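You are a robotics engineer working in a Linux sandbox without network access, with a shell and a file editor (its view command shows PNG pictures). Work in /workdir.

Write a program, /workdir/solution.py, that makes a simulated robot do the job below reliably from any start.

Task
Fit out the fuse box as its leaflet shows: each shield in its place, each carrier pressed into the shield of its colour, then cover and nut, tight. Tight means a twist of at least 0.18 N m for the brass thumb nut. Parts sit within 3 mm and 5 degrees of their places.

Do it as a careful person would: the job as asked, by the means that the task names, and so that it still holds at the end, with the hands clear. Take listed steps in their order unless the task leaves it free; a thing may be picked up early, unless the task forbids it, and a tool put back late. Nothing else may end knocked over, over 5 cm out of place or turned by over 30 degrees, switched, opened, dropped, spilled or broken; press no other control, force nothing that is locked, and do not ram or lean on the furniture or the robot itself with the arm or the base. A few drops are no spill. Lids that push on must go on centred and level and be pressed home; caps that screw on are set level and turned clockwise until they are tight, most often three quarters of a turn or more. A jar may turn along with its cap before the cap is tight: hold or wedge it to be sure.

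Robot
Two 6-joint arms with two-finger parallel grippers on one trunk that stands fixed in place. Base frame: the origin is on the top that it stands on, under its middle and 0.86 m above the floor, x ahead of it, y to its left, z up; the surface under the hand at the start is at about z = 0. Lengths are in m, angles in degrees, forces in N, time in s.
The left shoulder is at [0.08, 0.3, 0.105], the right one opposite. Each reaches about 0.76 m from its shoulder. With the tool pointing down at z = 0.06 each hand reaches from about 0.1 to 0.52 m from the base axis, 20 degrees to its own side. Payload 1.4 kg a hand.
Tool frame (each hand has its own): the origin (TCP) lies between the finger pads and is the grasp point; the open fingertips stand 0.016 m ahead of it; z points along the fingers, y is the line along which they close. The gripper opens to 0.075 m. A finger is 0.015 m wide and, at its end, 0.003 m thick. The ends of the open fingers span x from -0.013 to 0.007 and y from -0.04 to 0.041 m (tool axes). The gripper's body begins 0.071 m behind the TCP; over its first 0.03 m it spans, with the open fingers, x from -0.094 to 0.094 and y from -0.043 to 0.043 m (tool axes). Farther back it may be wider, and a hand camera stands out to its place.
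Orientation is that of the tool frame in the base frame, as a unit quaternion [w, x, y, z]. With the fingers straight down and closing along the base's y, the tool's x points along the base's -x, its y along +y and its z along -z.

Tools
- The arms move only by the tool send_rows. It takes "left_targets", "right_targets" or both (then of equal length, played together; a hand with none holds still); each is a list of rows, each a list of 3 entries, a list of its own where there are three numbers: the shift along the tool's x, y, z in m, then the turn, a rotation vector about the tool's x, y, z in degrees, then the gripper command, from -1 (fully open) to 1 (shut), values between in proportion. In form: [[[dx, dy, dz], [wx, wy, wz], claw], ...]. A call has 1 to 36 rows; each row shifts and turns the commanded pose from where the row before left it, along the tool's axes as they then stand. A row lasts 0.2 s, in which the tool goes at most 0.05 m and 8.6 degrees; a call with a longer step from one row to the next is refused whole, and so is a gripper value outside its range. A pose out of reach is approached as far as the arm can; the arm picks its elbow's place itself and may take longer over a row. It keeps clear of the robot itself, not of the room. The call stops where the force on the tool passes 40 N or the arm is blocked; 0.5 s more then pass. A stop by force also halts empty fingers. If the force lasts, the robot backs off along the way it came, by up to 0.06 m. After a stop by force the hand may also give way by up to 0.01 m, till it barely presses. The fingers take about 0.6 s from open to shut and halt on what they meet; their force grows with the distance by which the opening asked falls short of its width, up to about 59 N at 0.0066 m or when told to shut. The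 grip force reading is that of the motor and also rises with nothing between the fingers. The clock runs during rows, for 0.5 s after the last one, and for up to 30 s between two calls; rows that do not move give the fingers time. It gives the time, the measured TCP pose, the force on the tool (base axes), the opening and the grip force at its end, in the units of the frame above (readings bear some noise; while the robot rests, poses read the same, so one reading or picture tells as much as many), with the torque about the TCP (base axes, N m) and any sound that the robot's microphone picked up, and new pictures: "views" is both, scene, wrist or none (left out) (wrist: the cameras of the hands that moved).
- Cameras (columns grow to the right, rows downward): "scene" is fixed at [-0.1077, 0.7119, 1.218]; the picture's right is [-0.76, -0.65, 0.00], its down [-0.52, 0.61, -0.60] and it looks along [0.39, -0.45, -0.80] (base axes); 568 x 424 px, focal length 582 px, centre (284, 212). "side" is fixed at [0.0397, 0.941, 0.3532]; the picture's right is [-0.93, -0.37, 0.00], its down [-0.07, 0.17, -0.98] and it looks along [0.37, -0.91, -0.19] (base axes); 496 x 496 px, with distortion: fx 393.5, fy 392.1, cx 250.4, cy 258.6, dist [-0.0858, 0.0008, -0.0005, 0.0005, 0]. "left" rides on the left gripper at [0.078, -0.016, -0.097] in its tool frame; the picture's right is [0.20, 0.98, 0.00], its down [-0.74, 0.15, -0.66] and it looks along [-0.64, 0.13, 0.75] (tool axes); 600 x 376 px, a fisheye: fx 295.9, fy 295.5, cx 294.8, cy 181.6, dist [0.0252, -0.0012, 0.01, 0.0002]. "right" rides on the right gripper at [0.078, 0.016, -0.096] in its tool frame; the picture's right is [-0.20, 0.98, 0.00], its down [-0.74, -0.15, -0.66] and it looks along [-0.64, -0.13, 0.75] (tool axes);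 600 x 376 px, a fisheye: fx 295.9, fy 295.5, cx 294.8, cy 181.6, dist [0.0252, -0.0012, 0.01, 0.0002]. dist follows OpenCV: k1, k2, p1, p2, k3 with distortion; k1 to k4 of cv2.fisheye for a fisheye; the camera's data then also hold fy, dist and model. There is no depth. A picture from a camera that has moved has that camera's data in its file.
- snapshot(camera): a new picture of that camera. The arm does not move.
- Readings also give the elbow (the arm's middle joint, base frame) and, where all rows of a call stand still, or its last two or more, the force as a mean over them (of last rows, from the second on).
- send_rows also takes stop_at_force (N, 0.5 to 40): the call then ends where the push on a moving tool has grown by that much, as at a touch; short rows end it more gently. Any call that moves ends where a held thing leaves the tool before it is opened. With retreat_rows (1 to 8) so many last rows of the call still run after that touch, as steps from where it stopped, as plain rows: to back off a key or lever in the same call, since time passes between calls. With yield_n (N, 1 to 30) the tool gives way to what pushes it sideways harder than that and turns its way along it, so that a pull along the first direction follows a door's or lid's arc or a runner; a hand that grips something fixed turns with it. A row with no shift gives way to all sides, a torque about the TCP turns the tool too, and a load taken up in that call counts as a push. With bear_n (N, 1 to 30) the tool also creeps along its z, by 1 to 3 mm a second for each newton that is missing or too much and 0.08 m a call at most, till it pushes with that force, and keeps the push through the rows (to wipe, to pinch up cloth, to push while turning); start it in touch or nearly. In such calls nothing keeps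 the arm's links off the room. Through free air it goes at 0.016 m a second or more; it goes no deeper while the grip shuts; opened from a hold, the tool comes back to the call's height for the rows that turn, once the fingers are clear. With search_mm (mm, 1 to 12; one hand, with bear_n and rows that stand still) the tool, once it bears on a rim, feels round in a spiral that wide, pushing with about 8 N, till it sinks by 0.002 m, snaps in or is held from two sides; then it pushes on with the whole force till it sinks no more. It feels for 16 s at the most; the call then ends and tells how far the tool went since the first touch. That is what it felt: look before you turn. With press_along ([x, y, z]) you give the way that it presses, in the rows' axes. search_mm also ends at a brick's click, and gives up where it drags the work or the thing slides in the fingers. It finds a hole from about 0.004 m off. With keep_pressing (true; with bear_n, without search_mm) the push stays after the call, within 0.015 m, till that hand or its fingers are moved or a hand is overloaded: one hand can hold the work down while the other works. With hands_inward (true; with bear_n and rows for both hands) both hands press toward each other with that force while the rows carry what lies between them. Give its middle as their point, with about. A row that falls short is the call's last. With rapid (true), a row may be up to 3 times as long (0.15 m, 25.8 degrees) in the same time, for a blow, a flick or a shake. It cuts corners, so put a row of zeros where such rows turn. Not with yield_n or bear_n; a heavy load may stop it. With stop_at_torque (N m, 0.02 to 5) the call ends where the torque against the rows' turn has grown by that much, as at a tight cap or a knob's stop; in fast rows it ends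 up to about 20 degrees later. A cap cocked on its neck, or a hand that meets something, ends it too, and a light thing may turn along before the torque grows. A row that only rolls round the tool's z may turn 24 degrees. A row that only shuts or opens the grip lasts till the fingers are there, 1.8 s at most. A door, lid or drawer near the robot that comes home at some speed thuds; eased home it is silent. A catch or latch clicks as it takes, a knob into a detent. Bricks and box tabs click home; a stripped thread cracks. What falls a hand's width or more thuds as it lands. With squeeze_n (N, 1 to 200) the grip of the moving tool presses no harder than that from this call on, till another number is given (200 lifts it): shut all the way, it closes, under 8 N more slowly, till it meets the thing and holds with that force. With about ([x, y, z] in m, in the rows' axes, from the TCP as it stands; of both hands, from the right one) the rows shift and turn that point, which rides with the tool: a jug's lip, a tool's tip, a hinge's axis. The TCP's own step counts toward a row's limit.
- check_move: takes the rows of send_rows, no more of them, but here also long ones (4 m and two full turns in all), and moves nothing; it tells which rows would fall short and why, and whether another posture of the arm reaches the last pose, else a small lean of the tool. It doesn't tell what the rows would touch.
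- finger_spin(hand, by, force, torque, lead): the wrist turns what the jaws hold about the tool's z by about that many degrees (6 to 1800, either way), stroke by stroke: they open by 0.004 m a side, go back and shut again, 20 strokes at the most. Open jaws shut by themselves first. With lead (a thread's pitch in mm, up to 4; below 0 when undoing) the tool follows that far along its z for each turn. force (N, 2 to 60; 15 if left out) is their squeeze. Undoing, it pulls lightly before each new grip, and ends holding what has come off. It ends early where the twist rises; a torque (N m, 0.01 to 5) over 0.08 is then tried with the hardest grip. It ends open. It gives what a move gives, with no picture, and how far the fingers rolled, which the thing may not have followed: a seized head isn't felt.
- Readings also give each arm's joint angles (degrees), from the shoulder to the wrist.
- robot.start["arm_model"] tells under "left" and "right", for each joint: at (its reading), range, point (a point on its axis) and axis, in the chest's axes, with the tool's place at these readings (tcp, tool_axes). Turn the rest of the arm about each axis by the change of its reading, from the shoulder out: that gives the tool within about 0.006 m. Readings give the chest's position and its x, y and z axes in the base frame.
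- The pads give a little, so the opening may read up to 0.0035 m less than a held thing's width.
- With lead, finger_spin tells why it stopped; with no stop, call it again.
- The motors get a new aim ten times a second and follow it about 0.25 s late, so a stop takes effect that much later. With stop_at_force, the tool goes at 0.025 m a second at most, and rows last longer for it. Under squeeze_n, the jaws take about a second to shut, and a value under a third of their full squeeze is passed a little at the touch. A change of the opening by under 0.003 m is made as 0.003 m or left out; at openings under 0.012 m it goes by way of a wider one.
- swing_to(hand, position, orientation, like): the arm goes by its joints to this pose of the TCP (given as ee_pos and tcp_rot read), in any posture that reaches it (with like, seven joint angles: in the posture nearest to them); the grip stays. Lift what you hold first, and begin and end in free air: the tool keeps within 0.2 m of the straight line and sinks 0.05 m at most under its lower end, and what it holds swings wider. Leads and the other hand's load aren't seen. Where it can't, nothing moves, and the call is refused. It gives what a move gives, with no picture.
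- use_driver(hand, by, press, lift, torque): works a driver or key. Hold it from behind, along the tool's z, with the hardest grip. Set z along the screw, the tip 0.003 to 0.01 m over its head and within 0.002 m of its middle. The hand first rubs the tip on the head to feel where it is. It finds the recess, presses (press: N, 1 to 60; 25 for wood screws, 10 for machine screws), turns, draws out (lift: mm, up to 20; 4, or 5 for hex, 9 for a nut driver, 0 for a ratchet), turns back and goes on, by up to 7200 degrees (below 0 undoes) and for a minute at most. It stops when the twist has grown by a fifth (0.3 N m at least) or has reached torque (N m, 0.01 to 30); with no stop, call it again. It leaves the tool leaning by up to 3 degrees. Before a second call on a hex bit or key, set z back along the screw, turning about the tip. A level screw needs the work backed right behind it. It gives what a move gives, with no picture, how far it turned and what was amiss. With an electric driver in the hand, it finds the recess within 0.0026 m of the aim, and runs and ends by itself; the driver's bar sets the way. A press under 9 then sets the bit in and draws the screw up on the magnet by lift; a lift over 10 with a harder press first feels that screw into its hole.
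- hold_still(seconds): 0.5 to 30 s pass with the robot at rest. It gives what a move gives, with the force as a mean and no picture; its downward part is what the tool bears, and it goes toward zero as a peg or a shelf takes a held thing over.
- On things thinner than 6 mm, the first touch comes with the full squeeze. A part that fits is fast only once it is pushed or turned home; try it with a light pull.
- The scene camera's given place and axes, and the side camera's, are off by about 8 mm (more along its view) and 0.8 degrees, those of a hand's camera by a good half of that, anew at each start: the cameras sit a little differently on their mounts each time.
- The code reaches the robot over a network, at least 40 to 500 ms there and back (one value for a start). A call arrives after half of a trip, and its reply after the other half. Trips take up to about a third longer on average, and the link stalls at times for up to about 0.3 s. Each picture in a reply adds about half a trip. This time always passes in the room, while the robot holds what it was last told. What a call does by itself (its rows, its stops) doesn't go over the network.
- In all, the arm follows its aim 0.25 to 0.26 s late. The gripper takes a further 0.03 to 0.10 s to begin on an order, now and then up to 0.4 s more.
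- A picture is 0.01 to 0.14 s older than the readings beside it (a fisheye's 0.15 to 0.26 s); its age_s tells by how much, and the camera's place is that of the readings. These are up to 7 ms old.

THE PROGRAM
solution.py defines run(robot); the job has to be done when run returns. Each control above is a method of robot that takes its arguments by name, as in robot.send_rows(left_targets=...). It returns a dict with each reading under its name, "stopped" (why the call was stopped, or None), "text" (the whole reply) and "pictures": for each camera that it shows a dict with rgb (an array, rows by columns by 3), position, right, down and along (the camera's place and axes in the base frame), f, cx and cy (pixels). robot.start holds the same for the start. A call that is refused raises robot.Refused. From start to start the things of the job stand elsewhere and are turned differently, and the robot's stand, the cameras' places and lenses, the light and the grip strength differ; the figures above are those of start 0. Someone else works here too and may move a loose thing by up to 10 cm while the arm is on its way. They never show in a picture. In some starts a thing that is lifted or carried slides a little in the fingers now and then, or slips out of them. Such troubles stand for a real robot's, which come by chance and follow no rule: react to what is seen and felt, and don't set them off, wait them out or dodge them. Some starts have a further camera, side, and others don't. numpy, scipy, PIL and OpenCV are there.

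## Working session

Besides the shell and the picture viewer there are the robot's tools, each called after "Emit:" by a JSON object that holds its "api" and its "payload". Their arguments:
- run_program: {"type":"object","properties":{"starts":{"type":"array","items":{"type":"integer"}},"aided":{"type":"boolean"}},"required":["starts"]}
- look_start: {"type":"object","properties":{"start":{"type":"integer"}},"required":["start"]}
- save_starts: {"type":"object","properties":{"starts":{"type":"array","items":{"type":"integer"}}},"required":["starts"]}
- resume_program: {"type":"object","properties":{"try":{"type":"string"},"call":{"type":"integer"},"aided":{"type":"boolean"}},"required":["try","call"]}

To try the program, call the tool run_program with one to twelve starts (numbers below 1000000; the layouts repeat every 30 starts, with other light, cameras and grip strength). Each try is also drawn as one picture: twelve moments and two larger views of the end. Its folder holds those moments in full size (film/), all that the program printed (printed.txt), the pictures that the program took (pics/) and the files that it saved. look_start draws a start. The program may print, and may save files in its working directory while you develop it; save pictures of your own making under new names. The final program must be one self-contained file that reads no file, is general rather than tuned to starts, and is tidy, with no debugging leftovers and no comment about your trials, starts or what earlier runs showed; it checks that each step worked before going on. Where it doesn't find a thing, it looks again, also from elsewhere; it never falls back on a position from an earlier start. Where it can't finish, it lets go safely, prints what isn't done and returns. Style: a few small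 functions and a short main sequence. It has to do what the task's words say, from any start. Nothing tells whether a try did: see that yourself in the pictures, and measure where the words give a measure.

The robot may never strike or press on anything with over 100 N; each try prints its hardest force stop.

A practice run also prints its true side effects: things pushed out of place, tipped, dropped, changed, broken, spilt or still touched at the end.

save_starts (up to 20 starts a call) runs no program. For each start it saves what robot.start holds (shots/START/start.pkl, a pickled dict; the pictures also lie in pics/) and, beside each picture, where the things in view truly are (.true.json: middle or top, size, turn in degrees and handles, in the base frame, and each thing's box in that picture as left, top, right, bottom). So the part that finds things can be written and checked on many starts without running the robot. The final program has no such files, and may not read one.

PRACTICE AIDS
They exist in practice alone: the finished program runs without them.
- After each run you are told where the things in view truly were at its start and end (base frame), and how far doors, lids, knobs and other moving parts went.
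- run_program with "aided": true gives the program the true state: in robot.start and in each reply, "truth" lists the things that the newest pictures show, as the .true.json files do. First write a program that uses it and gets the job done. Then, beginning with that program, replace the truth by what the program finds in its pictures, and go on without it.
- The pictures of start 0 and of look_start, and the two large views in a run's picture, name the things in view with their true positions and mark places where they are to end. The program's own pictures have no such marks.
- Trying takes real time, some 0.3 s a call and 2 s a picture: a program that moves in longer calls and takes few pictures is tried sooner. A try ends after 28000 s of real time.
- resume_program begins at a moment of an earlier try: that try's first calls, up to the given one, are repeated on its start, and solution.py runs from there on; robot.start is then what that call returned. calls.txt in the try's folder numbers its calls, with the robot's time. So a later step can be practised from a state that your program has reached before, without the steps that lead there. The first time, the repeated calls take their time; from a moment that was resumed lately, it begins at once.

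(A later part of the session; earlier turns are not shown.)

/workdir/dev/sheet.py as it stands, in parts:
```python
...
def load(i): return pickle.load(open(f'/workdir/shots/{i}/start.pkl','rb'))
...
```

```bash
cd /workdir/dev && cat kin.py base1.py cam.py fit.py
```

```text
import numpy as np
from scipy.spatial.transform import Rotation as Rot
def rotv(v):
    t=np.linalg.norm(v)
    if t<1e-12: return np.eye(3)
    k=v/t;K=np.array([[0,-k[2],k[1]],[k[2],0,-k[0]],[-k[1],k[0],0]])
    return np.eye(3)+np.sin(t)*K+(1-np.cos(t))*K@K
J=[0,1,3,4,5,6]
class Kin:
    def __init__(s,start,side):
        m=start['arm_model'][side];c=np.array(start['chest position'])
        s.q0=np.radians(np.array(m['at'])[J]);s.lim=np.radians(np.array(m['range'])[J])
        s.pt=np.array(m['point'])[J]+c;s.ax=np.array(m['axis'])[J];s.ax/=np.linalg.norm(s.ax,axis=1)[:,None]
        s.p0=np.array(m['tcp'])+c;s.R0=Rot.from_matrix(np.array(m['tool_axes']).T).as_matrix()
    def fk(s,q):
        R=np.eye(3);t=np.zeros(3);A=[];P=[]
        for k in range(6):
            A.append(R@s.ax[k]);P.append(R@s.pt[k]+t)
            Q=rotv(s.ax[k]*(q[k]-s.q0[k]));t=t+R@(s.pt[k]-Q@s.pt[k]);R=R@Q
        p=R@s.p0+t;A=np.array(A);P=np.array(P)
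        return p,R@s.R0,np.vstack([np.cross(A,p-P).T,A.T]),P
    def ik(s,p,R,q=None,margin=np.radians(2)):
        q=s.q0.copy() if q is None else q.copy()
        for i in range(60):
            pp,RR,Jm,_=s.fk(q);e=np.r_[p-pp,0.2*Rot.from_matrix(R@RR.T).as_rotvec()]
            if np.linalg.norm(e)<1e-4: return q
            Jm=Jm*np.r_[1,1,1,.2,.2,.2][:,None]
            d=np.linalg.solve(Jm.T@Jm+1e-4*np.eye(6),Jm.T@e);d*=min(1,0.4/np.abs(d).max())
            q=np.clip(q+d,s.lim[:,0]+margin,s.lim[:,1]-margin)
        return None
import sys;sys.path.insert(0,'/workdir/dev')
import numpy as np, pickle, cv2, os, time
from kin import *
LOG=[]
def quat_R(q): return Rot.from_quat([q[1],q[2],q[3],q[0]]).as_matrix()
DOWN=np.diag([-1.,1.,-1.])
def pose(yaw,tilt=0,roll=0):
    return rotv(np.array([0,0,np.radians(yaw)]))@rotv(np.array([0,-np.radians(tilt),0]))@rotv(np.array([np.radians(roll),0,0]))@DOWN
class Arm:
    def __init__(s,robot,side):
        s.robot=robot;s.side=side;s.grip=-1.;s.K=Kin(robot.start,side);s.cp=None;s.take(robot.start);s.cp=s.p.copy();s.cR=s.R.copy()
    def take(s,r):
        s.r=r;s.p=np.array(r[s.side+'_ee_pos']);s.R=quat_R(r[s.side+'_tcp_rot']);s.q=np.radians(np.array(r[s.side+'_joint angles'])[J])
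        r=dict(r);r['side']=s.side;r['cmd']=None if s.cp is None else (s.cp.copy(),s.cR.copy());LOG.append(r);return r
    def rows(s,p,R,step=0.03,turn=8.,n=None):
        rv=Rot.from_matrix(s.cR.T@R).as_rotvec()
        n=n or max(1,int(np.ceil(max(np.linalg.norm(p-s.cp)/step,np.degrees(np.linalg.norm(rv))/turn))))
        rows=[];Rk=s.cR;dR=rotv(rv/n);q=s.q
        for k in range(n):
            rows.append([(Rk.T@(p-s.cp)/n).tolist(),np.degrees(rv/n).tolist(),s.grip]);Rk=Rk@dR
            q=s.K.ik(s.cp+(p-s.cp)*(k+1)/n,Rk,q,np.radians(0.7))
            if q is None: print('UNREACHABLE',p,k,n);return None
        s.cp=np.array(p,float);s.cR=R
        return rows
    def send(s,rows,**k):
        return s.take(s.robot.send_rows(**{s.side+'_targets':rows},**k))
    def go(s,p,R=None,hold=1,step=0.03,n=None,**k):
        R=s.cR if R is None else R
        rows=s.rows(np.array(p,float),R,step,n=n)
        if rows is None: return
        r=s.send(rows+[[[0,0,0],[0,0,0],s.grip]]*hold,**k)
        s.show();return r
    def jaw(s,w,**k):
        s.grip=1-2*w/0.075
        r=s.send([[[0,0,0],[0,0,0],s.grip]]*2,**k);s.show('jaw');return r
    def show(s,tag=''):
        r=s.r
        print(tag,s.side,'t',r['time'],'cmd',np.round(s.cp*1000,1),'err',np.round((s.p-s.cp)*1000,1),'rot',np.round(np.degrees(Rot.from_matrix(s.R@s.cR.T).as_rotvec()),1),'F',r[s.side+'_contact_force'],'w',r[s.side+'_grip_width'],r[s.side+'_grip_force'],r['stopped'] or '')
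def save():
    pickle.dump(LOG,open('log.pkl','wb'))
import numpy as np, cv2, pickle, json
class Cam:
    def __init__(s,pic):
        s.rgb=pic['rgb'];s.f=np.array([pic['f'],pic.get('fy',pic['f'])]);s.c=np.array([pic['cx'],pic['cy']])
        s.k=pic.get('dist');s.model=pic.get('model')
        R=np.array([pic['right'],pic['down'],pic['along']]).T;u,_,v=np.linalg.svd(R)
        s.T=np.eye(4);s.T[:3,:3]=u@v;s.T[:3,3]=pic['position']
    def px(s,P):
        r=np.hypot(P[...,0],P[...,1])+1e-12
        if s.model=='fisheye':
            t=np.arctan2(r,P[...,2]);t2=t*t;k=s.k
            d=t*(1+t2*(k[0]+t2*(k[1]+t2*(k[2]+t2*k[3]))))
        else:
            d=r/P[...,2]
            if s.model: d=d*(1+s.k[0]*d*d+s.k[1]*d**4)
        return P[...,:2]*(d/r)[...,None]*s.f+s.c
    def ray(s,uv):
        m=(np.asarray(uv,float)-s.c)/s.f;d=np.hypot(m[...,0],m[...,1])+1e-12;t=d.copy()
        if s.model=='fisheye':
            k=s.k
            for i in range(8): t2=t*t;t=d/(1+t2*(k[0]+t2*(k[1]+t2*(k[2]+t2*k[3]))))
        else:
            if s.model:
                for i in range(8): t=d/(1+s.k[0]*t*t+s.k[1]*t**4)
            t=np.arctan(t)
        return np.concatenate([m*(np.sin(t)/d)[...,None],np.cos(t)[...,None]],-1)
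def inv(T):
    I=np.eye(4);I[:3,:3]=T[:3,:3].T;I[:3,3]=-T[:3,:3].T@T[:3,3];return I
def xf(T,P): return P@T[:3,:3].T+T[:3,3]
def place(x,y,z,yaw):
    c,s=np.cos(np.radians(yaw)),np.sin(np.radians(yaw));return np.array([[c,-s,0,x],[s,c,0,y],[0,0,1,z],[0,0,0,1.]])
def ortho(cam,Tco,z,x0,x1,y0,y1,res=0.0002):
    X,Y=np.meshgrid(np.arange(x0,x1,res),np.arange(y1,y0,-res));P=np.stack([X,Y,np.full_like(X,z)],-1)
    uv=cam.px(xf(Tco,P)).astype(np.float32);return cv2.remap(cam.rgb,uv[...,0],uv[...,1],cv2.INTER_CUBIC)
def grid(im,x0,y1,res,step=0.01):
    im=im.copy();H,W=im.shape[:2]
    for x in np.arange(np.ceil(x0/step),(x0+W*res)/step):
        u=int(round((x*step-x0)/res));cv2.line(im,(u,0),(u,8),(0,255,0));cv2.putText(im,'%d'%round(x*step*1000),(u-10,20),0,0.35,(0,255,0))
    for y in np.arange(np.floor(y1/step),(y1-H*res)/step,-1):
        v=int(round((y1-y*step)/res));cv2.line(im,(0,v),(8,v),(0,255,0));cv2.putText(im,'%d'%round(y*step*1000),(10,v+4),0,0.35,(0,255,0))
    return im
def views(run):
    out=[]
    for r in pickle.load(open(f'/workdir/runs/{run}/log.pkl','rb'))[2:]:
        for k,p in r.get('pictures',{}).items():
            if k in('left','right'): out.append((k,r,Cam(p)))
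    return out
def truth(run,name):
    r=pickle.load(open(f'/workdir/runs/{run}/log.pkl','rb'))[0]
    return [place(*t['centre'][:2],t['foot_top_z'][0],t['yaw']) for t in r['truth'] if t['name']==name]
def gamma(a,g=0.6): return (255*(a/255.)**g).astype(np.uint8)
import numpy as np, cv2
from cam import *
from kin import rotv
from scipy.spatial.transform import Rotation as Rot
MM=1e-3
class Shape:
    """Edge samples (mm in): point, tangent, across direction, polarity (+1 brighter across, 0 unknown), weight."""
    def __init__(s): s.rows=[];s.boxes=[];s.posts=[];s.tags=[]
    def line(s,a,b,across,sign=0,w=1,n=None,step=3.,tag=''):
        a,b=np.array(a,float),np.array(b,float);L=np.linalg.norm(b-a);n=n or max(2,int(round(L/step)))
        for t in np.linspace(0,1,n+2)[1:-1]: s.rows.append([*(a+t*(b-a)),*((b-a)/L),*across,sign,w]);s.tags.append(tag)
    def rect(s,x,y,z,dx,dy,sign=0,w=1,nx=None,ny=None,tag=''):
        for k in(-1,1):
            if nx!=0: s.line((x-dx,y+k*dy,z),(x+dx,y+k*dy,z),(0,k,0),sign,w,nx,tag=tag)
            if ny!=0: s.line((x+k*dx,y-dy,z),(x+k*dx,y+dy,z),(k,0,0),sign,w,ny,tag=tag)
    def ring(s,x,y,z,r,sign=0,w=1,n=12,tag=''):
        for a in np.arange(n)*2*np.pi/n:
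            c,d=np.cos(a),np.sin(a);s.rows.append([x+r*c,y+r*d,z,-d,c,0,c,d,0,sign,w]);s.tags.append(tag)
    def solid(s,x,y,z0,z1,dx,dy): s.boxes.append([[x-dx,y-dy,z0],[x+dx,y+dy,z1]])
    def block(s,x,y,z0,z1,dx,dy,w=1,nx=None,ny=None,nz=None,tag=''):
        s.solid(x,y,z0,z1,dx,dy);s.rect(x,y,z0,dx,dy,0,w,nx,ny,tag+'b');s.rect(x,y,z1,dx,dy,0,w,nx,ny,tag+'t')
        for i in(-1,1):
            for j in(-1,1): s.line((x+i*dx,y+j*dy,z0),(x+i*dx,y+j*dy,z1),(i,j,0),0,w,nz,tag=tag+'v')
    def done(s):
        A=np.array(s.rows);s.P=A[:,:3]*MM;s.U=A[:,3:6];s.D=A[:,6:9];s.sign=A[:,9];s.w=A[:,10];s.B=np.array(s.boxes).reshape(-1,2,3)*MM;s.tags=np.array(s.tags);return s
def hidden(eye,P,B,skin=0.0004):
    d=eye-P;d=np.where(np.abs(d)<1e-9,1e-9,d)[:,None]
    a=(B[None,:,0]+skin-P[:,None])/d;b=(B[None,:,1]-skin-P[:,None])/d
    lo=np.minimum(a,b).max(-1);hi=np.maximum(a,b).min(-1)
    return ((hi>lo)&(hi>0)&(lo<1)).any(1)
def prep(cam):
    if not hasattr(cam,'img'):
        cam.img=cv2.GaussianBlur(cam.rgb.astype(np.float32),(0,0),0.6)
        if not hasattr(cam,'mask'): cam.mask=np.zeros(cam.rgb.shape[:2],np.uint8)
def visible(cam,S,T,others=()):
    eye=inv(T)[:3,3];ok=~hidden(eye,S.P,S.B);Pc=xf(T,S.P)
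    for O,To in others:
        I=inv(To);ok&=~hidden(I[:3,3],xf(I,Pc),O.B,-0.001)
    uv=cam.px(Pc);H,W=cam.mask.shape
    ok&=(uv[:,0]>3)&(uv[:,0]<W-4)&(uv[:,1]>3)&(uv[:,1]<H-4)&(Pc[:,2]>0.02)
    i=np.flatnonzero(ok);return i[cam.mask[uv[i,1].astype(int),uv[i,0].astype(int)]==0]
def frames(cam,S,T,i):
    uv=cam.px(xf(T,S.P[i]));t=cam.px(xf(T,S.P[i]+1e-4*S.U[i]))-uv;d=cam.px(xf(T,S.P[i]+1e-4*S.D[i]))-uv
    n=np.stack([t[:,1],-t[:,0]],1);n/=np.linalg.norm(n,axis=1)[:,None]+1e-12
    return uv,n*np.where((n*d).sum(1)<0,-1,1)[:,None]
def strength(g,sign):
    return np.where(sign==0,np.sqrt((g*g).mean(-1)),np.maximum(0,sign*g.mean(-1)))
def probe(cam,uv,n,sign,reach):
    o=np.arange(-reach-1,reach+1.01,0.5);X=(uv[:,None]+o[None,:,None]*n[:,None]).astype(np.float32)
    v=cv2.remap(cam.img,X[...,0],X[...,1],cv2.INTER_CUBIC,borderMode=cv2.BORDER_REPLICATE)
    g=v[:,2:]-v[:,:-2];e=strength(g,sign[:,None]);o=o[2:-2]
    l,m,r=e[:,:-2],e[:,1:-1],e[:,2:]
    sc=np.where((m>=l)&(m>r),m*np.exp(-0.5*(o/reach*1.3)**2),0);k=sc.argmax(1);a=np.arange(len(k))
    l,m,r=l[a,k],m[a,k],r[a,k]
    off=o[k]+0.25*(l-r)/np.minimum(l-2*m+r,-1e-6)
    return off,np.where(sc[a,k]>0,m,0),g[a,k+1].mean(-1)
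def twist(x):
    T=np.eye(4);T[:3,:3]=rotv(x[3:]);T[:3,3]=x[:3];return T
def untwist(T): return np.r_[T[:3,3],Rot.from_matrix(T[:3,:3]).as_rotvec()]
def jac(cam,T,P,n):
    Pc=xf(T,P);uv=cam.px(Pc)
    G=np.stack([((cam.px(Pc+1e-5*T[:3,k])-uv)*n).sum(1)/1e-5 for k in range(3)],1)
    return np.hstack([G,np.cross(P,G)])
BIAS=0.
def refine(cam,S,T,prior,sig,others=(),reaches=(5,4,3,2,2,1.5,1.5),out=None):
    prep(cam);W=np.diag(1/np.array(sig)**2)
    for reach in reaches:
        i=visible(cam,S,T,others)
        if len(i)<8: return T,0.
        uv,n=frames(cam,S,T,i);off,e,pol=probe(cam,uv,n,S.sign[i],reach);Jm=jac(cam,T,S.P[i],n)
        off=off+BIAS*np.sign(pol)
        w0=S.w[i]*e*e/(e*e+36);x=np.zeros(6);x0=untwist(inv(prior)@T)
        for _ in range(4):
            r=off-Jm@x;w=w0/(1+(r/(0.3*reach))**2)**2 if _ else w0
            A=Jm.T@(Jm*w[:,None]);x=np.linalg.solve(A+W,Jm.T@(w*off)-W@x0)
        T=T@twist(x)
    if out is not None: out.update(i=i,n=n,uv=uv,off=off,w=w,J=Jm,r=r,pol=pol,A=A)
    return T,float(w.sum()/S.w[i].sum())
def sweep(cam,S,T,span,turns=(0,),others=(),step=1.5):
    """Best picture shift and turn about the shape's z."""
    prep(cam);best=(-1,T)
    if not hasattr(cam,'grad'):
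        b=cv2.GaussianBlur(cam.img,(0,0),0.8);cam.grad=np.stack([cv2.Sobel(b,-1,1,0,scale=1/8),cv2.Sobel(b,-1,0,1,scale=1/8)],-1);cam.grad[cam.mask>0]=0
    o=np.arange(-span,span+.1,step);O=np.stack(np.meshgrid(o,o),-1).reshape(-1,2);H,W=cam.mask.shape
    for a in turns:
        Ta=T@place(0,0,0,a);i=visible(cam,S,Ta,others)
        if len(i)<8: continue
        i=i[::len(i)//200+1];uv,n=frames(cam,S,Ta,i);X=np.rint(uv[:,None]+O).astype(int)
        G=cam.grad[X[...,1].clip(0,H-1),X[...,0].clip(0,W-1)];n=n.astype(np.float32)
        g=G[...,0]*n[:,0,None,None]+G[...,1]*n[:,1,None,None];t=G[...,0]*n[:,1,None,None]-G[...,1]*n[:,0,None,None]
        e=np.maximum(0,strength(g,S.sign[i,None])-np.sqrt((t*t).mean(-1)));sc=S.w[i]@(e/(e+8))/S.w[i].sum();k=sc.argmax()
        if sc[k]>best[0]:
            c=uv.mean(0);u,v=cam.ray(c),cam.ray(c+O[k]);Q=np.eye(4);Q[:3,:3]=rotv(np.cross(u,v));best=(sc[k],Q@Ta)
    return best[1],best[0]
def draw(cam,items,z=2,others=()):
    prep(cam);im=cv2.resize(gamma(cam.rgb,0.7),None,fx=z,fy=z,interpolation=cv2.INTER_CUBIC)
    for S,T in items:
        i=visible(cam,S,T,others)
        for u in (cam.px(xf(T,S.P[i]))+0.5)*z-0.5: cv2.circle(im,tuple(np.rint(u*16).astype(int)),14,(0,255,0),-1,cv2.LINE_AA,4)
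    return im
```

```bash
cd /workdir/dev && cat geo.py t5.py t6.py t10.py t3.py mont.py sheet.py e2.py
```

```text
import sys;sys.path.insert(0,'/workdir/dev')
from fit import *
import fit
def adjust(build,G,free,data,reaches=(4,3,3,2,2,2,1.5,1.5),sig=[.01]*3+[.05]*3,minscore=0.2):
    """data: list of [cam,T]; refines G[free] and the poses"""
    G=dict(G)
    for reach in reaches:
        S=build(G);dP=[]
        for f in free:
            g=dict(G);g[f]+=0.01;dP.append((build(g).P-S.P)/0.01)
        dP=np.stack(dP,-1);H=np.eye(len(free)+1)*0.3;b=np.zeros(len(free)+1);sc=[];res=[]
        for d in data:
            o={};d[1],s=refine(d[0],S,d[1],d[1],sig,reaches=(reach,reach),out=o);sc.append(s)
            if s<minscore: continue
            Jg=np.einsum('nk,nkf->nf',o['J'][:,:3],dP[o['i']]);Jg=np.c_[Jg,-np.sign(o['pol'])];w=o['w']
            Ai=np.linalg.inv(o['A']+np.diag(1/np.array(sig)**2));C=o['J'].T@(Jg*w[:,None])
            H+=Jg.T@(Jg*w[:,None])-C.T@Ai@C;b+=Jg.T@(w*o['r'])-C.T@Ai@(o['J'].T@(w*o['r']))
            res.append(np.sqrt((w*o['r']**2).sum()/w.sum()))
        x=np.linalg.solve(H,b)*1.3
        for f,v in zip(free,x): G[f]+=v
        fit.BIAS+=x[-1]
        print(reach,'score %.3f rms %.3f bias %.2f'%(np.mean(sc),np.mean(res),fit.BIAS))
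    print({k:round(float(v),2) for k,v in G.items()})
    return G
from geo import *
import t3
np.set_printoptions(precision=2,suppress=True,linewidth=200)
G=dict(top=30.,bx=124.75,b0=-68.5,b1=36.5,w1=29.,pitch=33.,cy=12.5,sx=1.42,sy=4.92,brass=3.93,lx=118.,l0=-35.7,l1=-67.4,lz=.4,cz=.33,screw=121.1,scy=-51.5,scz=.9,px=125.,p0=-70.,p1=39.,pz=8.7,bz=9.,gz=0.,rz=4.,rw=1.5,ry=25.,ryo=27.,ryz=3.,pr=8.,pt=71.,st=88.,sr=3.)
def base(g):
    S=Shape();t=g['top'];yc,dy=(g['b0']+g['b1'])/2,(g['b1']-g['b0'])/2
    S.solid(0,yc,9,t,g['bx'],dy);S.rect(0,yc,t,g['bx'],dy,0,0.5,40,20,'top')
    S.rect(0,yc,g['bz'],g['bx'],dy,0,0.1,20,10,'bot')
    S.solid(0,yc,0,8,124,54)
    S.rect(0,(g['p0']+g['p1'])/2,g['gz'],g['px'],(g['p1']-g['p0'])/2,0,0.05,20,10,'pl')
    S.rect(0,(g['l0']+g['l1'])/2,t+g['lz'],g['lx'],(g['l0']-g['l1'])/2,-1,1,50,10,'label')
    for k in(-1,1):
        S.ring(k*g['screw'],g['scy'],t+g['scz'],3,0,0.1,8,'screw')
        for j in range(4):
            x=k*(g['w1']+(j-.5)*g['pitch']);S.solid(x,0,t,t+g['rz'],g['rw'],25)
            S.rect(x,0,t+g['rz'],g['rw'],20,0,0.1,0,5,'ribt');S.rect(x,0,t,g['rw'],20,0,0.1,0,5,'ribb')
        yy,dd=k*(g['ry']+g['ryo'])/2,(g['ryo']-g['ry'])/2
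        S.solid(0,yy,t,t+g['ryz'],114,dd);S.rect(0,yy,t+g['ryz'],110,dd,0,0.05,20,0,'railt');S.rect(0,yy,t,110,dd,0,0.05,20,0,'railb')
        for j in range(3):
            x=k*(g['w1']+j*g['pitch'])
            for m in(-1,1):
                y=m*g['cy'];z=t+g['cz']
                S.rect(x,y,z,g['sx'],g['sy'],1,1,1,3,'slot')
                S.rect(x,y,z,g['brass'],g['sy'],-1,0.5,0,3,'brass')
                for a in(-1,1): S.rect(x+a*(g['brass']+g['sx'])/2,y,z,1.3,g['sy'],-1,1,1,0,'brassend')
    S.solid(0,0,t,g['pt'],6,6);S.solid(0,0,t,88,2.5,2.5)
    S.ring(0,0,g['pt'],g['pr'],0,0.1,16,'pil');S.ring(0,0,g['st'],g['sr'],0,0.1,12,'stud');S.ring(0,0,g['pt'],g['sr'],0,0.1,12,'stud0')
    return S.done()
if __name__=='__main__':
    D=pickle.load(open('D.pkl','rb'));fit.BIAS=-0.08
    S=base(G);out=[]
    for run,side,r,c,T,s,n in D:
        B=truth(run,'fuse box base')[0]@place(0,0.0135,0,0);T0=inv(c.T)@B
        best=(None,-1)
        for Ti in (T@place(0,0.0152,0,0),sweep(c,S,T0,36,(-4,-2,0,2,4))[0]):
            T,s=refine(c,S,Ti,Ti,[.01]*3+[.05]*3,reaches=(6,5,5,4,3,3,2,2))
            if s>best[1]: best=(T,s)
        del c.grad
        out.append([run,side,r,c,best[0],best[1],len(visible(c,S,best[0]))])
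    D=out;print(np.array([d[5] for d in D]))
    keep=[k for k,d in enumerate(D) if d[5]>0.45 and d[6]>250 and not (d[1]=='left' and 15<=k%39<=27)]
    data=[[D[k][3],D[k][4]] for k in keep];print(len(data))
    G=adjust(base,G,[k for k in G if k not in('pitch','top')],data,reaches=(4,4,3,3,2,2,2,1.5,1.5))
    S=base(G)
    for d in D: d[4],d[5]=refine(d[3],S,d[4],d[4],[.01]*3+[.05]*3,reaches=(3,3,2,2,1.5,1.5))
    cv2.imwrite('t.png',np.vstack([np.hstack([draw(D[k][3],[(S,D[k][4])],3)[:650,500:1400] for k in ks]) for ks in((3,10),(12,33))])[...,::-1])
    for d in D: del d[3].img
    pickle.dump(D,open('D2.pkl','wb'))
from geo import *
from kin import *
from base1 import quat_R
from scipy.optimize import least_squares
np.set_printoptions(precision=1,suppress=True,linewidth=200)
D=pickle.load(open('D2.pkl','rb'))
o=[]
Rx=np.eye(4);Rx[:3,:3]=np.array([[0,0,1],[1,0,0],[0,1,0]])  # ortho x->shape y, ortho y->shape z, ortho z->shape x
for k,x in((12,0),(39+12,0),(33,0),(10,-.125),(39+10,-.125),(30,.125)):
    c,T=D[k][3],D[k][4]
    y0=-0.03 if x==0 else 0.0
    o.append(grid(gamma(ortho(c,T@Rx,x,y0,y0+0.06,-0.015,0.095,0.0002)),y0,0.095,0.0002,0.005))
cv2.imwrite('t.png',np.hstack(o)[...,::-1])
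for run in('004_start0','004_start3','004_start11'):
    B=truth(run,'fuse box base')[0]@place(0,0.0135,0.005,0);L0=pickle.load(open(f'/workdir/runs/{run}/log.pkl','rb'))[0]
    for side in('left','right'):
        K=Kin(L0,side);E=[d for d in D if d[0]==run and d[1]==side and d[5]>0.42]
        if len(E)<3: continue
        print(run,side,len(E))
        def tool(r): T=np.eye(4);T[:3,:3]=quat_R(r[side+'_tcp_rot']);T[:3,3]=r[side+'_ee_pos'];return T
        M=inv(tool(E[0][2]))@E[0][3].T
        for d in E[:14:2]+E[14::5]:
            Tt=B@inv(d[4])@inv(M);Tr=tool(d[2]);print('   ',np.array(d[2][side+'_joint angles'])[J],(Tt[:3,3]-Tr[:3,3])*1000,np.degrees(Rot.from_matrix(Tt[:3,:3]@Tr[:3,:3].T).as_rotvec()))
        if side=='right': continue
        def res(x,full=False):
            o=[]
            for d in E:
                q=np.radians(np.array(d[2][side+'_joint angles'])[J]);p0,R0,Jm,P=K.fk(q)
                tau=np.array([0,np.hypot(*(P[3]-P[1])[:2]),np.hypot(*(P[3]-P[2])[:2]),0,0,0])
                dq=x[:6]+np.r_[0,x[12],x[13],0,0,0]*tau
                Tr=tool(d[2]);v=Jm@dq;Tt=np.eye(4);Tt[:3,:3]=rotv(v[3:])@Tr[:3,:3];Tt[:3,3]=Tr[:3,3]+v[:3]
                Tm=B@twist(x[14:20])@inv(d[4])@inv(M@twist(x[6:12]))
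                o.append(np.r_[(Tm[:3,3]-Tt[:3,3])*1000,np.degrees(Rot.from_matrix(Tm[:3,:3]@Tt[:3,:3].T).as_rotvec())])
            o=np.array(o)
            return o if full else np.r_[(o*[1,1,1,2,2,2]).ravel(),x[:6]/0.03,x[6:9]/0.004,x[9:12]/0.01,x[12:14]/0.1,x[14:20]/[.001,.001,.003,.0001,.0001,.006]]
        x=least_squares(res,np.zeros(20),loss='soft_l1').x
        print('  dq',np.degrees(x[:6]),'mount',x[6:9]*1000,np.degrees(x[9:12]),'sag',np.degrees(x[12:14]),'base',x[14:17]*1000);o=res(x,True);print('  rms',np.round(np.sqrt((o*o).mean(0)),2).tolist(),'max',np.abs(o).max(0))
import io,contextlib
with contextlib.redirect_stdout(io.StringIO()): from t8 import *
import fit
G=dict(xa=5.5,t0=2.5,xk=5.5,tk=7.,xf=5.5,tf=19.,xb=-5.,xe=-50.,zt=16.,gap=0.)
def fingers(g,w):
    S=Shape()
    for k in(-1,1):
        h=w/2+g['gap'];z=g['zt']
        S.line((g['xa'],k*(h+g['t0']),z-1),(g['xa'],k*(h+g['tk']),-6),(0,k,0),1,1,12,tag='o1')
        S.line((g['xa'],k*(h+g['tk']+g['xk']-3),-14),(g['xa'],k*(h+g['tf']),-40),(0,k,0),1,.5,12,tag='o2')
        S.line((g['xb'],k*h,z-1),(g['xe'],k*h,-45),(-1,0,0),1,1,20,tag='in')
        S.line((g['xa'],k*(h+.7),z),(g['xa'],k*(h+1.7),z),(0,0,1),1,2,2,tag='tip')
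        S.line((g['xa'],k*h,z),(g['xb'],k*h,z),(0,0,1),1,1,3,tag='end')
    return S.done()
sig=[.004]*3+[.008]*3;W=np.diag(1/np.array(sig)**2)
def start(d):
    S=fingers(G,d[3]);best=(-1,None)
    for dz in(-.008,0,.008):
        T=d[2].copy();T[2,3]+=dz;T2=sweep(d[0],S,T,26)[0];c=xf(T2,np.array([0,0,.01]));T[:3,3]+=c-xf(T,np.array([0,0,.01]))
        T,s=refine(d[0],S,T,d[2],[.008]*3+[.004]*3,reaches=(5,4,3,3))
        if s>best[0]: best=(s,T)
    d[1]=best[1];del d[0].grad
def stage(reach,free,n):
    for _ in range(n):
        H=np.eye(len(free))*0.5;b=np.zeros(len(free));sc=[];back=[]
        for d in items:
            S=fingers(G,d[3]);dP=np.stack([(fingers({**G,f:G[f]+.01},d[3]).P-S.P)/.01 for f in free],-1);o={}
            T0=d[1];_,s=refine(d[0],S,d[1],d[2],sig,reaches=(reach,),out=o);sc.append(s)
            Jg=np.einsum('nk,nkf->nf',o['J'][:,:3],dP[o['i']]);w=o['w']
            Ai=np.linalg.inv(o['A']+W);C=o['J'].T@(Jg*w[:,None]);bp=o['J'].T@(w*o['off'])-W@untwist(inv(d[2])@T0)
            back.append((Ai,C,bp))
            if s>0.3: H+=Jg.T@(Jg*w[:,None])-C.T@Ai@C;b+=Jg.T@(w*o['off'])-C.T@Ai@bp
        x=np.linalg.solve(H,b)
        for f,v in zip(free,x): G[f]+=v
        for d,(Ai,C,bp) in zip(items,back): d[1]=d[1]@twist(Ai@(bp-C@x))
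    print(reach,np.mean(sc).round(3),np.min(sc).round(2),{k:round(float(v),2) for k,v in G.items()})
free=['xa','t0','tk','tf','xb','xe','xk']
for d in items: start(d)
stage(6,free,4)
for d in items: start(d)
stage(4,free,3)
for d in items: start(d)
stage(3,free,3);stage(2,free+['gap','zt'],4)
for side in('left','right'):
    X=np.array([untwist(inv(d[2])@d[1]) for d in items[:60] if d[4]==side])*[1000,1000,1000,57.3,57.3,57.3];print(side,X.mean(0),X.std(0))
for d in items[60:]:
    if d[5]=='004_start0': print(d[3],d[4],untwist(inv(d[2])@d[1])*[1000,1000,1000,57.3,57.3,57.3])
cv2.imwrite('t.png',np.hstack([draw(items[k][0],[(fingers(G,items[k][3]),items[k][1])],2.5)[250:900,300:1200] for k in (0,65)])[...,::-1])
import sys,time;sys.path.insert(0,'/workdir/dev')
from fit import *
import fit
np.set_printoptions(precision=2,suppress=True,linewidth=200)
G=dict(top=30.,bx=123.,by=53.,w1=29.,pitch=33.,wy=18.,cy=13.,sx=1.3,sy=5.5,brass=4.3,lx=118.,l0=-19.,l1=-51.,lz=30.5,cz=30.3,screw=121.,scy=-35.,scz=31.5,px=125.,py=55.,pz=10.,rz=34.,ry=27.,rx=113.,pr=8.,pt=72.,sr=3.5)
def base(g):
    S=Shape();t=g['top']
    S.solid(0,0,0,t,g['bx'],g['by']);S.rect(0,0,t,g['bx'],g['by'],0,0.5,40,20,'top')
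    S.rect(0,0,g['pz'],g['px'],g['py'],0,0.05,20,10,'pl')
    S.rect(0,(g['l0']+g['l1'])/2,g['lz'],g['lx'],(g['l0']-g['l1'])/2,-1,1,50,10,'label')
    for k in(-1,1):
        S.ring(k*g['screw'],g['scy'],g['scz'],3,0,0.1,8,'screw')
        for j in range(3):
            x=k*(g['w1']+j*g['pitch'])
            for m in(-1,1):
                y=g['wy']+m*g['cy']
                S.rect(x,y,g['cz'],g['sx'],g['sy'],1,1,1,3,'slot')
                S.rect(x,y,g['cz'],g['brass'],g['sy'],-1,0.5,0,3,'brass')
                for a in(-1,1): S.rect(x+a*(g['brass']+g['sx'])/2,y,g['cz'],1.5,g['sy'],-1,1,1,0,'brassend')
    S.solid(0,g['wy'],t,g['pt'],8,8);S.solid(0,g['wy'],t,88,4,4)
    return S.done()
FING={'left':[(45,280),(190,125),(205,125),(178,345),(335,345),(360,155),(380,155),(480,330),(480,376),(90,376)],'right':None}
def mask(side,r,c):
    m=np.zeros((376,600),np.uint8);w=r[side+'_grip_width'];k=(0.075-w)/0.029
    A=np.array([(40+45*k,280+15*k),(188+32*k,123+5*k),(207+32*k,123+5*k),(180+40*k,376),(100,376)]);B=np.array([(330-25*k,376),(358-32*k,152-5*k),(382-32*k,152-5*k),(485-40*k,320),(485,376)])
    for P in(A,B):
        if side=='right': P=P*[-1,1]+[590,0]
        cv2.fillPoly(m,[P.astype(np.int32)],255)
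    m[335:]=255;c.mask=cv2.dilate(m,np.ones((9,9)))
if __name__=='__main__':
    S=base(G);D=[];ims=[]
    for run in('004_start0','004_start3','004_start11'):
        B=truth(run,'fuse box base')[0]
        for side,r,c in views(run):
            mask(side,r,c);T0=inv(c.T)@B;t0=time.time()
            T,s1=sweep(c,S,T0,30,(-4,-2,0,2,4))
            T,s=refine(c,S,T,T,[.01]*3+[.05]*3,reaches=(6,5,5,4,3,3,2,2,1.5,1.5))
            n=len(visible(c,S,T));D.append((run,side,r,c,T,s,n))
        print(run,' '.join('%d:%.2f'%(d[6],d[5]) for d in D if d[0]==run),time.time()-t0)
    for d in D:
        for a in('grad','img'):
            if hasattr(d[3],a): delattr(d[3],a)
        d[2].pop('pictures',None)
    pickle.dump(D,open('/workdir/dev/D.pkl','wb'))
    cv2.imwrite('/workdir/dev/t.png',np.vstack([np.hstack([draw(D[k][3],[(S,D[k][4])],1.5)[:400] for k in ks]) for ks in((1,10),(15,33))])[...,::-1])
import sys,cv2,numpy as np
# mont.py out scale cols files...
out,s,c=sys.argv[1],float(sys.argv[2]),int(sys.argv[3])
ims=[]
for f in sys.argv[4:]:
    a=cv2.imread(f); a=cv2.resize(a,None,fx=s,fy=s,interpolation=cv2.INTER_CUBIC if s>1 else cv2.INTER_AREA)
    cv2.putText(a,f.split('/')[-1][:-4],(5,a.shape[0]-8),0,0.5,(0,255,0),1); ims.append(a)
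H=max(a.shape[0] for a in ims);W=max(a.shape[1] for a in ims)
S=np.zeros((-(-len(ims)//c)*H,c*W,3),np.uint8)
for k,a in enumerate(ims): S[k//c*H:k//c*H+a.shape[0],k%c*W:k%c*W+a.shape[1]]=a
cv2.imwrite(out,S)
import pickle, numpy as np, cv2, sys, json
def load(i): return pickle.load(open(f'/workdir/shots/{i}/start.pkl','rb'))
if __name__=='__main__':
    for g in range(5):
        ims=[load(i)['pictures']['scene']['rgb'] for i in range(g*6,g*6+6)]
        H=max(a.shape[0] for a in ims);W=max(a.shape[1] for a in ims)
        S=np.zeros((2*H,3*W,3),np.uint8)
        for k,a in enumerate(ims):
            S[k//3*H:k//3*H+a.shape[0],k%3*W:k%3*W+a.shape[1]]=a
        cv2.imwrite(f'/workdir/dev/sheet{g}.png',S[...,::-1])
def run(robot):
    try:
        L=Arm(robot,'left');Rr=Arm(robot,'right')
        T={t['name']:t for t in robot.start['truth']}
        b=np.array(T['fuse box base']['centre']);b[2]=0
        V=dict(views='wrist')
        Rr.go([0.3,-0.3,0.14],pose(0))
        L.go([L.cp[0],L.cp[1],0.14],pose(0))
        for d,y,t in [((-0.02,0,0.17),0,0),((0.0,0.06,0.125),0,0),((0.0,-0.06,0.125),0,0),((-0.03,0,0.125),0,-10),((0.0,0,0.15),-45,0),((0.01,-0.02,0.14),-90,0),((0.01,-0.09,0.13),-90,0),((0.01,-0.09,0.13),-90,20),((0.01,0.03,0.13),-90,0),((0.01,0.09,0.13),-90,0)]:
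            L.go(b+d,pose(y,t),**V)
        L.jaw(0.046)
        for d,y,t in [((0.015,0.09,0.08),-90,0),((0.015,0.06,0.08),-90,0),((0.015,0.06,0.12),-90,0),((0.015,-0.06,0.12),-90,0),((0.015,-0.06,0.08),-90,0),((0.015,-0.09,0.08),-90,0)]:
            L.go(b+d,pose(y,t),**V)
        p=L.cp.copy()
        for d in [(1,0,0),(2,0,0),(3,0,0),(4,0,0),(2,0,0),(0,0,0),(0,1,0),(0,2,0),(0,3,0),(0,4,0),(0,2,0),(0,0,0),(0,0,1),(0,0,2),(0,0,3),(0,0,4),(0,0,2),(0,0,0)]:
            L.go(p+np.array(d)/1000,**(V if max(d) in(4,0) else {}))
        L.go(b+(0.015,-0.09,0.12),pose(-90),**V)
        for w in (0.075,0.06,0.026,0.012,0.0): L.jaw(w,**V)
        L.jaw(0.075)
        L.go(b+(0,0.1,0.14),pose(-60))
        Rr.go([0.25,-0.15,0.13],pose(45,0),**V)
        Rr.go([0.25,-0.05,0.13],pose(90,20),**V)
        for d,y,t in [((0.015,-0.09,0.12),90,22),((0.015,-0.095,0.085),90,22),((0.015,-0.08,0.125),90,30),((0.015,-0.11,0.125),80,20)]:
            Rr.go(b+d,pose(y,t),**V)
        for w in (0.06,0.046,0.026,0.012,0.0): Rr.jaw(w,**V)
    finally: save()
```

View /workdir/start0/pics/000_scene.png

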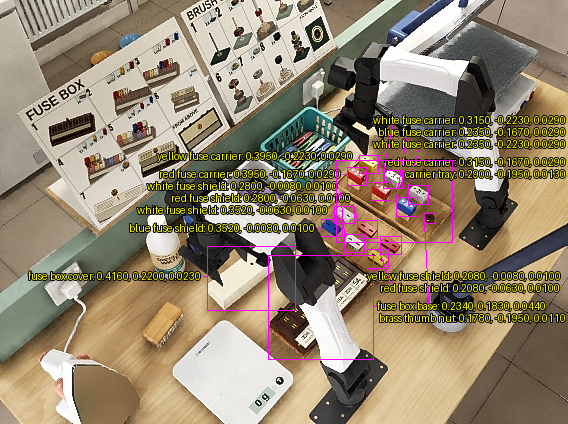

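```bash
cd /workdir && python3 dev/mont.py dev/t.png 1.5 2 runs/003_start0/pics/012_left.png runs/003_start0/pics/016_left.png runs/003_start0/pics/020_right.png runs/003_start0/pics/024_right.png; ls runs runs/003_start0 runs/003_start0/pics; python3 -c "
import json
for t in json.load(open('shots/0/pics/000_scene.true.json')): print(t)" 2>&1 | cut -c1-400 | head -40
```

```text
runs:
003_start0
004_start0
004_start11
004_start3

runs/003_start0:
calls.txt
film
film.png
log.pkl
pics
printed.txt
solution.py

runs/003_start0/pics:
000_left.json
000_left.png
000_right.json
000_right.png
000_scene.json
000_scene.png
000_side.json
000_side.png
001_left.json
001_left.png
001_scene.json
001_scene.png
002_left.json
002_left.png
003_left.json
003_left.png
004_left.json
004_left.png
005_left.json
005_left.png
008_left.json
008_left.png
009_left.json
009_left.png
009_scene.json
009_scene.png
010_left.json
010_left.png
012_left.json
012_left.png
012_scene.json
012_scene.png
013_left.json
013_left.png
015_left.json
015_left.png
015_scene.json
015_scene.png
016_left.json
016_left.png
018_left.json
018_left.png
020_right.json
020_right.png
021_right.json
021_right.png
024_right.json
024_right.png
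024_scene.json
024_scene.png
time_s
things
```

View /workdir/dev/t.png

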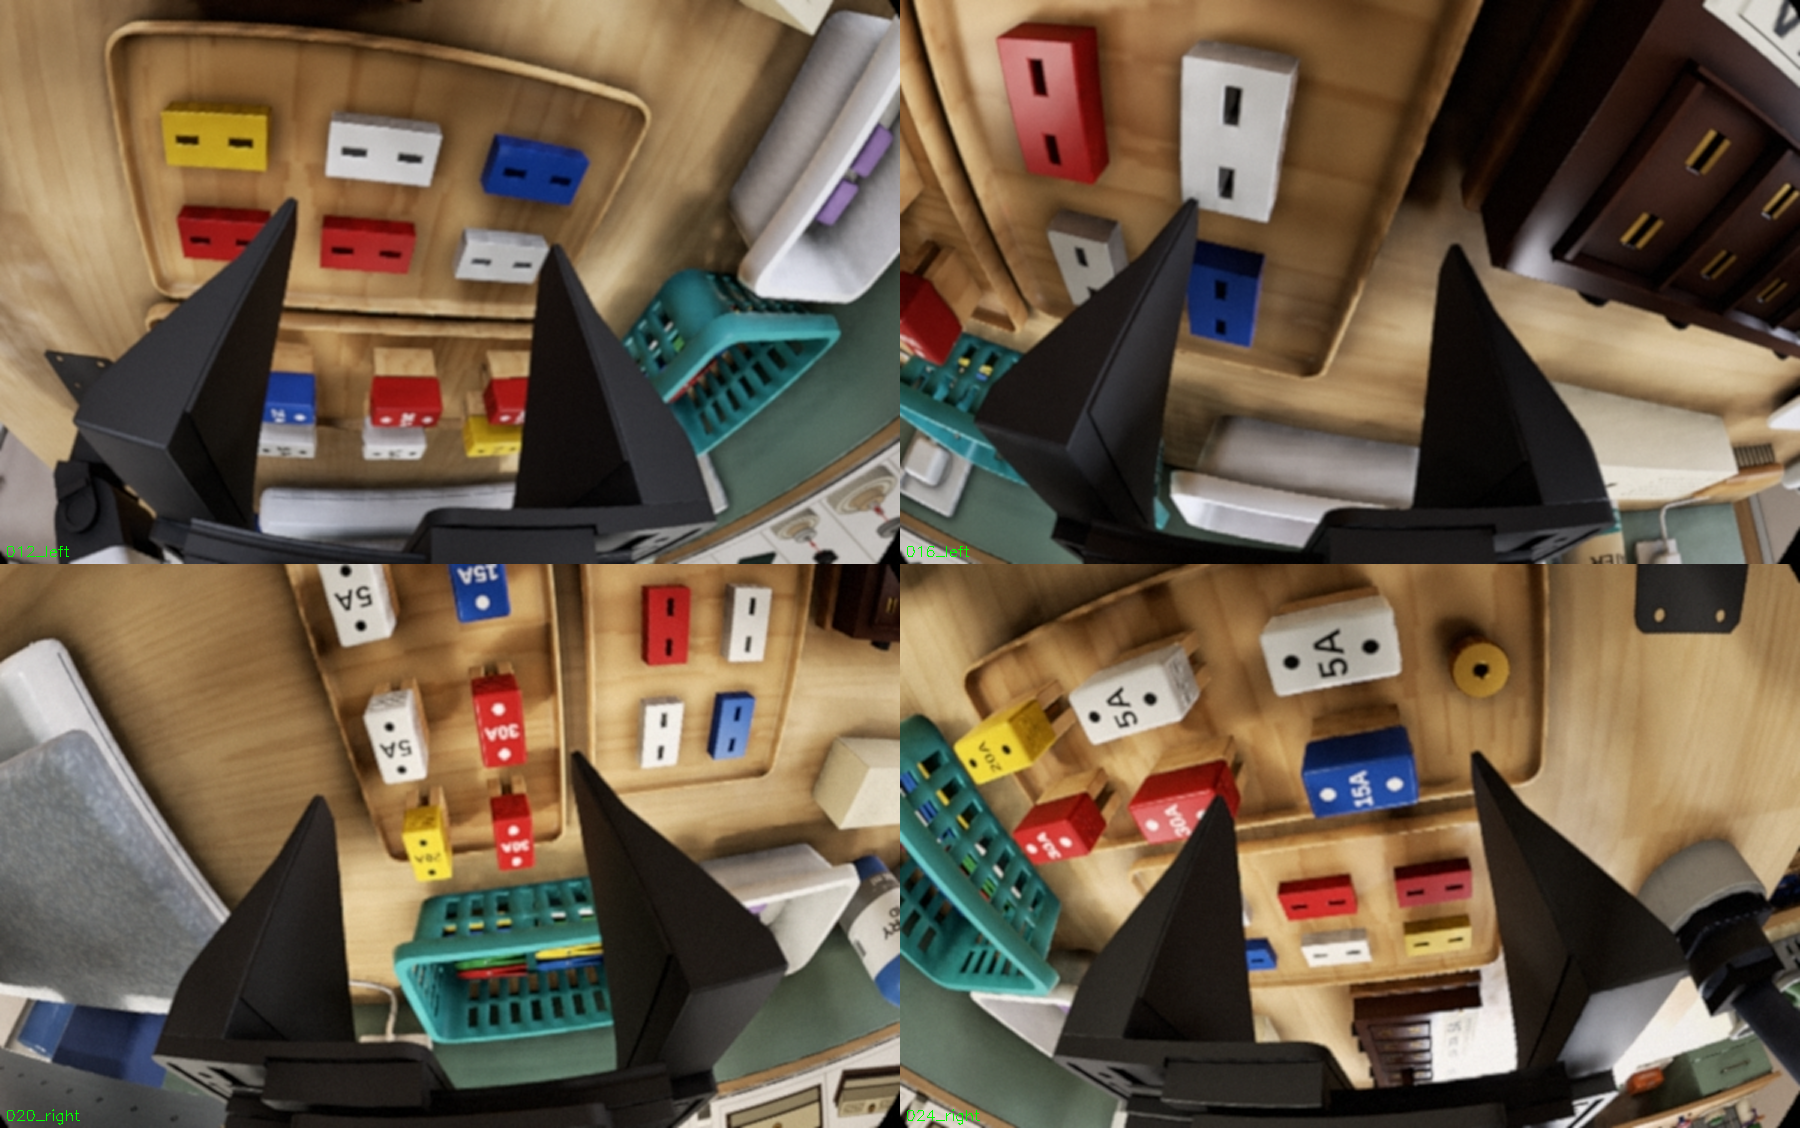

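```bash
cd /workdir && python3 - <<'E'
import pickle
r=pickle.load(open('runs/003_start0/log.pkl','rb'))
for t in r[0]['truth']: print({k:v for k,v in t.items() if k!='box'})
print(r[0].keys())
E
```

```text
{'name': 'fuse box base', 'centre': [0.234, 0.183, 0.044], 'size': [0.25, 0.115, 0.088], 'yaw': -91.0, 'tilt': 0, 'foot_top_z': [0.0, 0.088]}
{'name': 'red fuse shield', 'centre': [0.28, -0.063, 0.01], 'size': [0.026, 0.046, 0.012], 'yaw': -90.0, 'tilt': 0, 'foot_top_z': [0.004, 0.016]}
{'name': 'yellow fuse shield', 'centre': [0.208, -0.008, 0.01], 'size': [0.026, 0.046, 0.012], 'yaw': -90.0, 'tilt': 0, 'foot_top_z': [0.004, 0.016]}
{'name': 'white fuse shield', 'centre': [0.352, -0.063, 0.01], 'size': [0.026, 0.046, 0.012], 'yaw': -90.0, 'tilt': 0, 'foot_top_z': [0.004, 0.016]}
{'name': 'blue fuse shield', 'centre': [0.352, -0.008, 0.01], 'size': [0.026, 0.046, 0.012], 'yaw': -90.0, 'tilt': 0, 'foot_top_z': [0.004, 0.016]}
{'name': 'red fuse shield', 'centre': [0.208, -0.063, 0.01], 'size': [0.026, 0.046, 0.012], 'yaw': -90.0, 'tilt': 0, 'foot_top_z': [0.004, 0.016]}
{'name': 'white fuse shield', 'centre': [0.28, -0.008, 0.01], 'size': [0.026, 0.046, 0.012], 'yaw': -90.0, 'tilt': 0, 'foot_top_z': [0.004, 0.016]}
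{'name': 'fuse box cover', 'centre': [0.416, 0.22, 0.023], 'size': [0.229, 0.059, 0.045], 'yaw': -96.0, 'tilt': 0, 'foot_top_z': [0.0, 0.045]}
{'name': 'red fuse carrier', 'centre': [0.315, -0.167, 0.029], 'size': [0.024, 0.044, 0.047], 'yaw': -90.0, 'tilt': 0, 'foot_top_z': [0.005, 0.052]}
{'name': 'yellow fuse carrier', 'centre': [0.395, -0.223, 0.029], 'size': [0.024, 0.044, 0.047], 'yaw': -90.0, 'tilt': 0, 'foot_top_z': [0.005, 0.052]}
{'name': 'white fuse carrier', 'centre': [0.235, -0.223, 0.029], 'size': [0.024, 0.044, 0.047], 'yaw': -90.0, 'tilt': 0, 'foot_top_z': [0.005, 0.052]}
{'name': 'blue fuse carrier', 'centre': [0.235, -0.167, 0.029], 'size': [0.024, 0.044, 0.047], 'yaw': -90.0, 'tilt': 0, 'foot_top_z': [0.005, 0.052]}
{'name': 'red fuse carrier', 'centre': [0.395, -0.167, 0.029], 'size': [0.024, 0.044, 0.047], 'yaw': -90.0, 'tilt': 0, 'foot_top_z': [0.005, 0.052]}
{'name': 'white fuse carrier', 'centre': [0.315, -0.223, 0.029], 'size': [0.024, 0.044, 0.047], 'yaw': -90.0, 'tilt': 0, 'foot_top_z': [0.005, 0.052]}
{'name': 'brass thumb nut', 'centre': [0.178, -0.195, 0.011], 'size': [0.026, 0.025, 0.014], 'yaw': -90.0, 'tilt': 0, 'foot_top_z': [0.004, 0.018]}
{'name': 'carrier tray', 'centre': [0.29, -0.195, 0.013], 'size': [0.135, 0.29, 0.026], 'yaw': -90.0, 'tilt': 0, 'foot_top_z': [0.0, 0.026]}
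dict_keys(['stopped', 'text', 'time', 'left_ee_pos', 'left_tcp_rot', 'left_contact_force', 'left_moment', 'left_grip_width', 'left_grip_force', 'left_joint angles', 'left_elbow', 'right_ee_pos', 'right_tcp_rot', 'right_contact_force', 'right_moment', 'right_grip_width', 'right_grip_force', 'right_joint angles', 'right_elbow', 'chest position', 'chest axes', 'truth', 'pictures', 'arm_model'])
```

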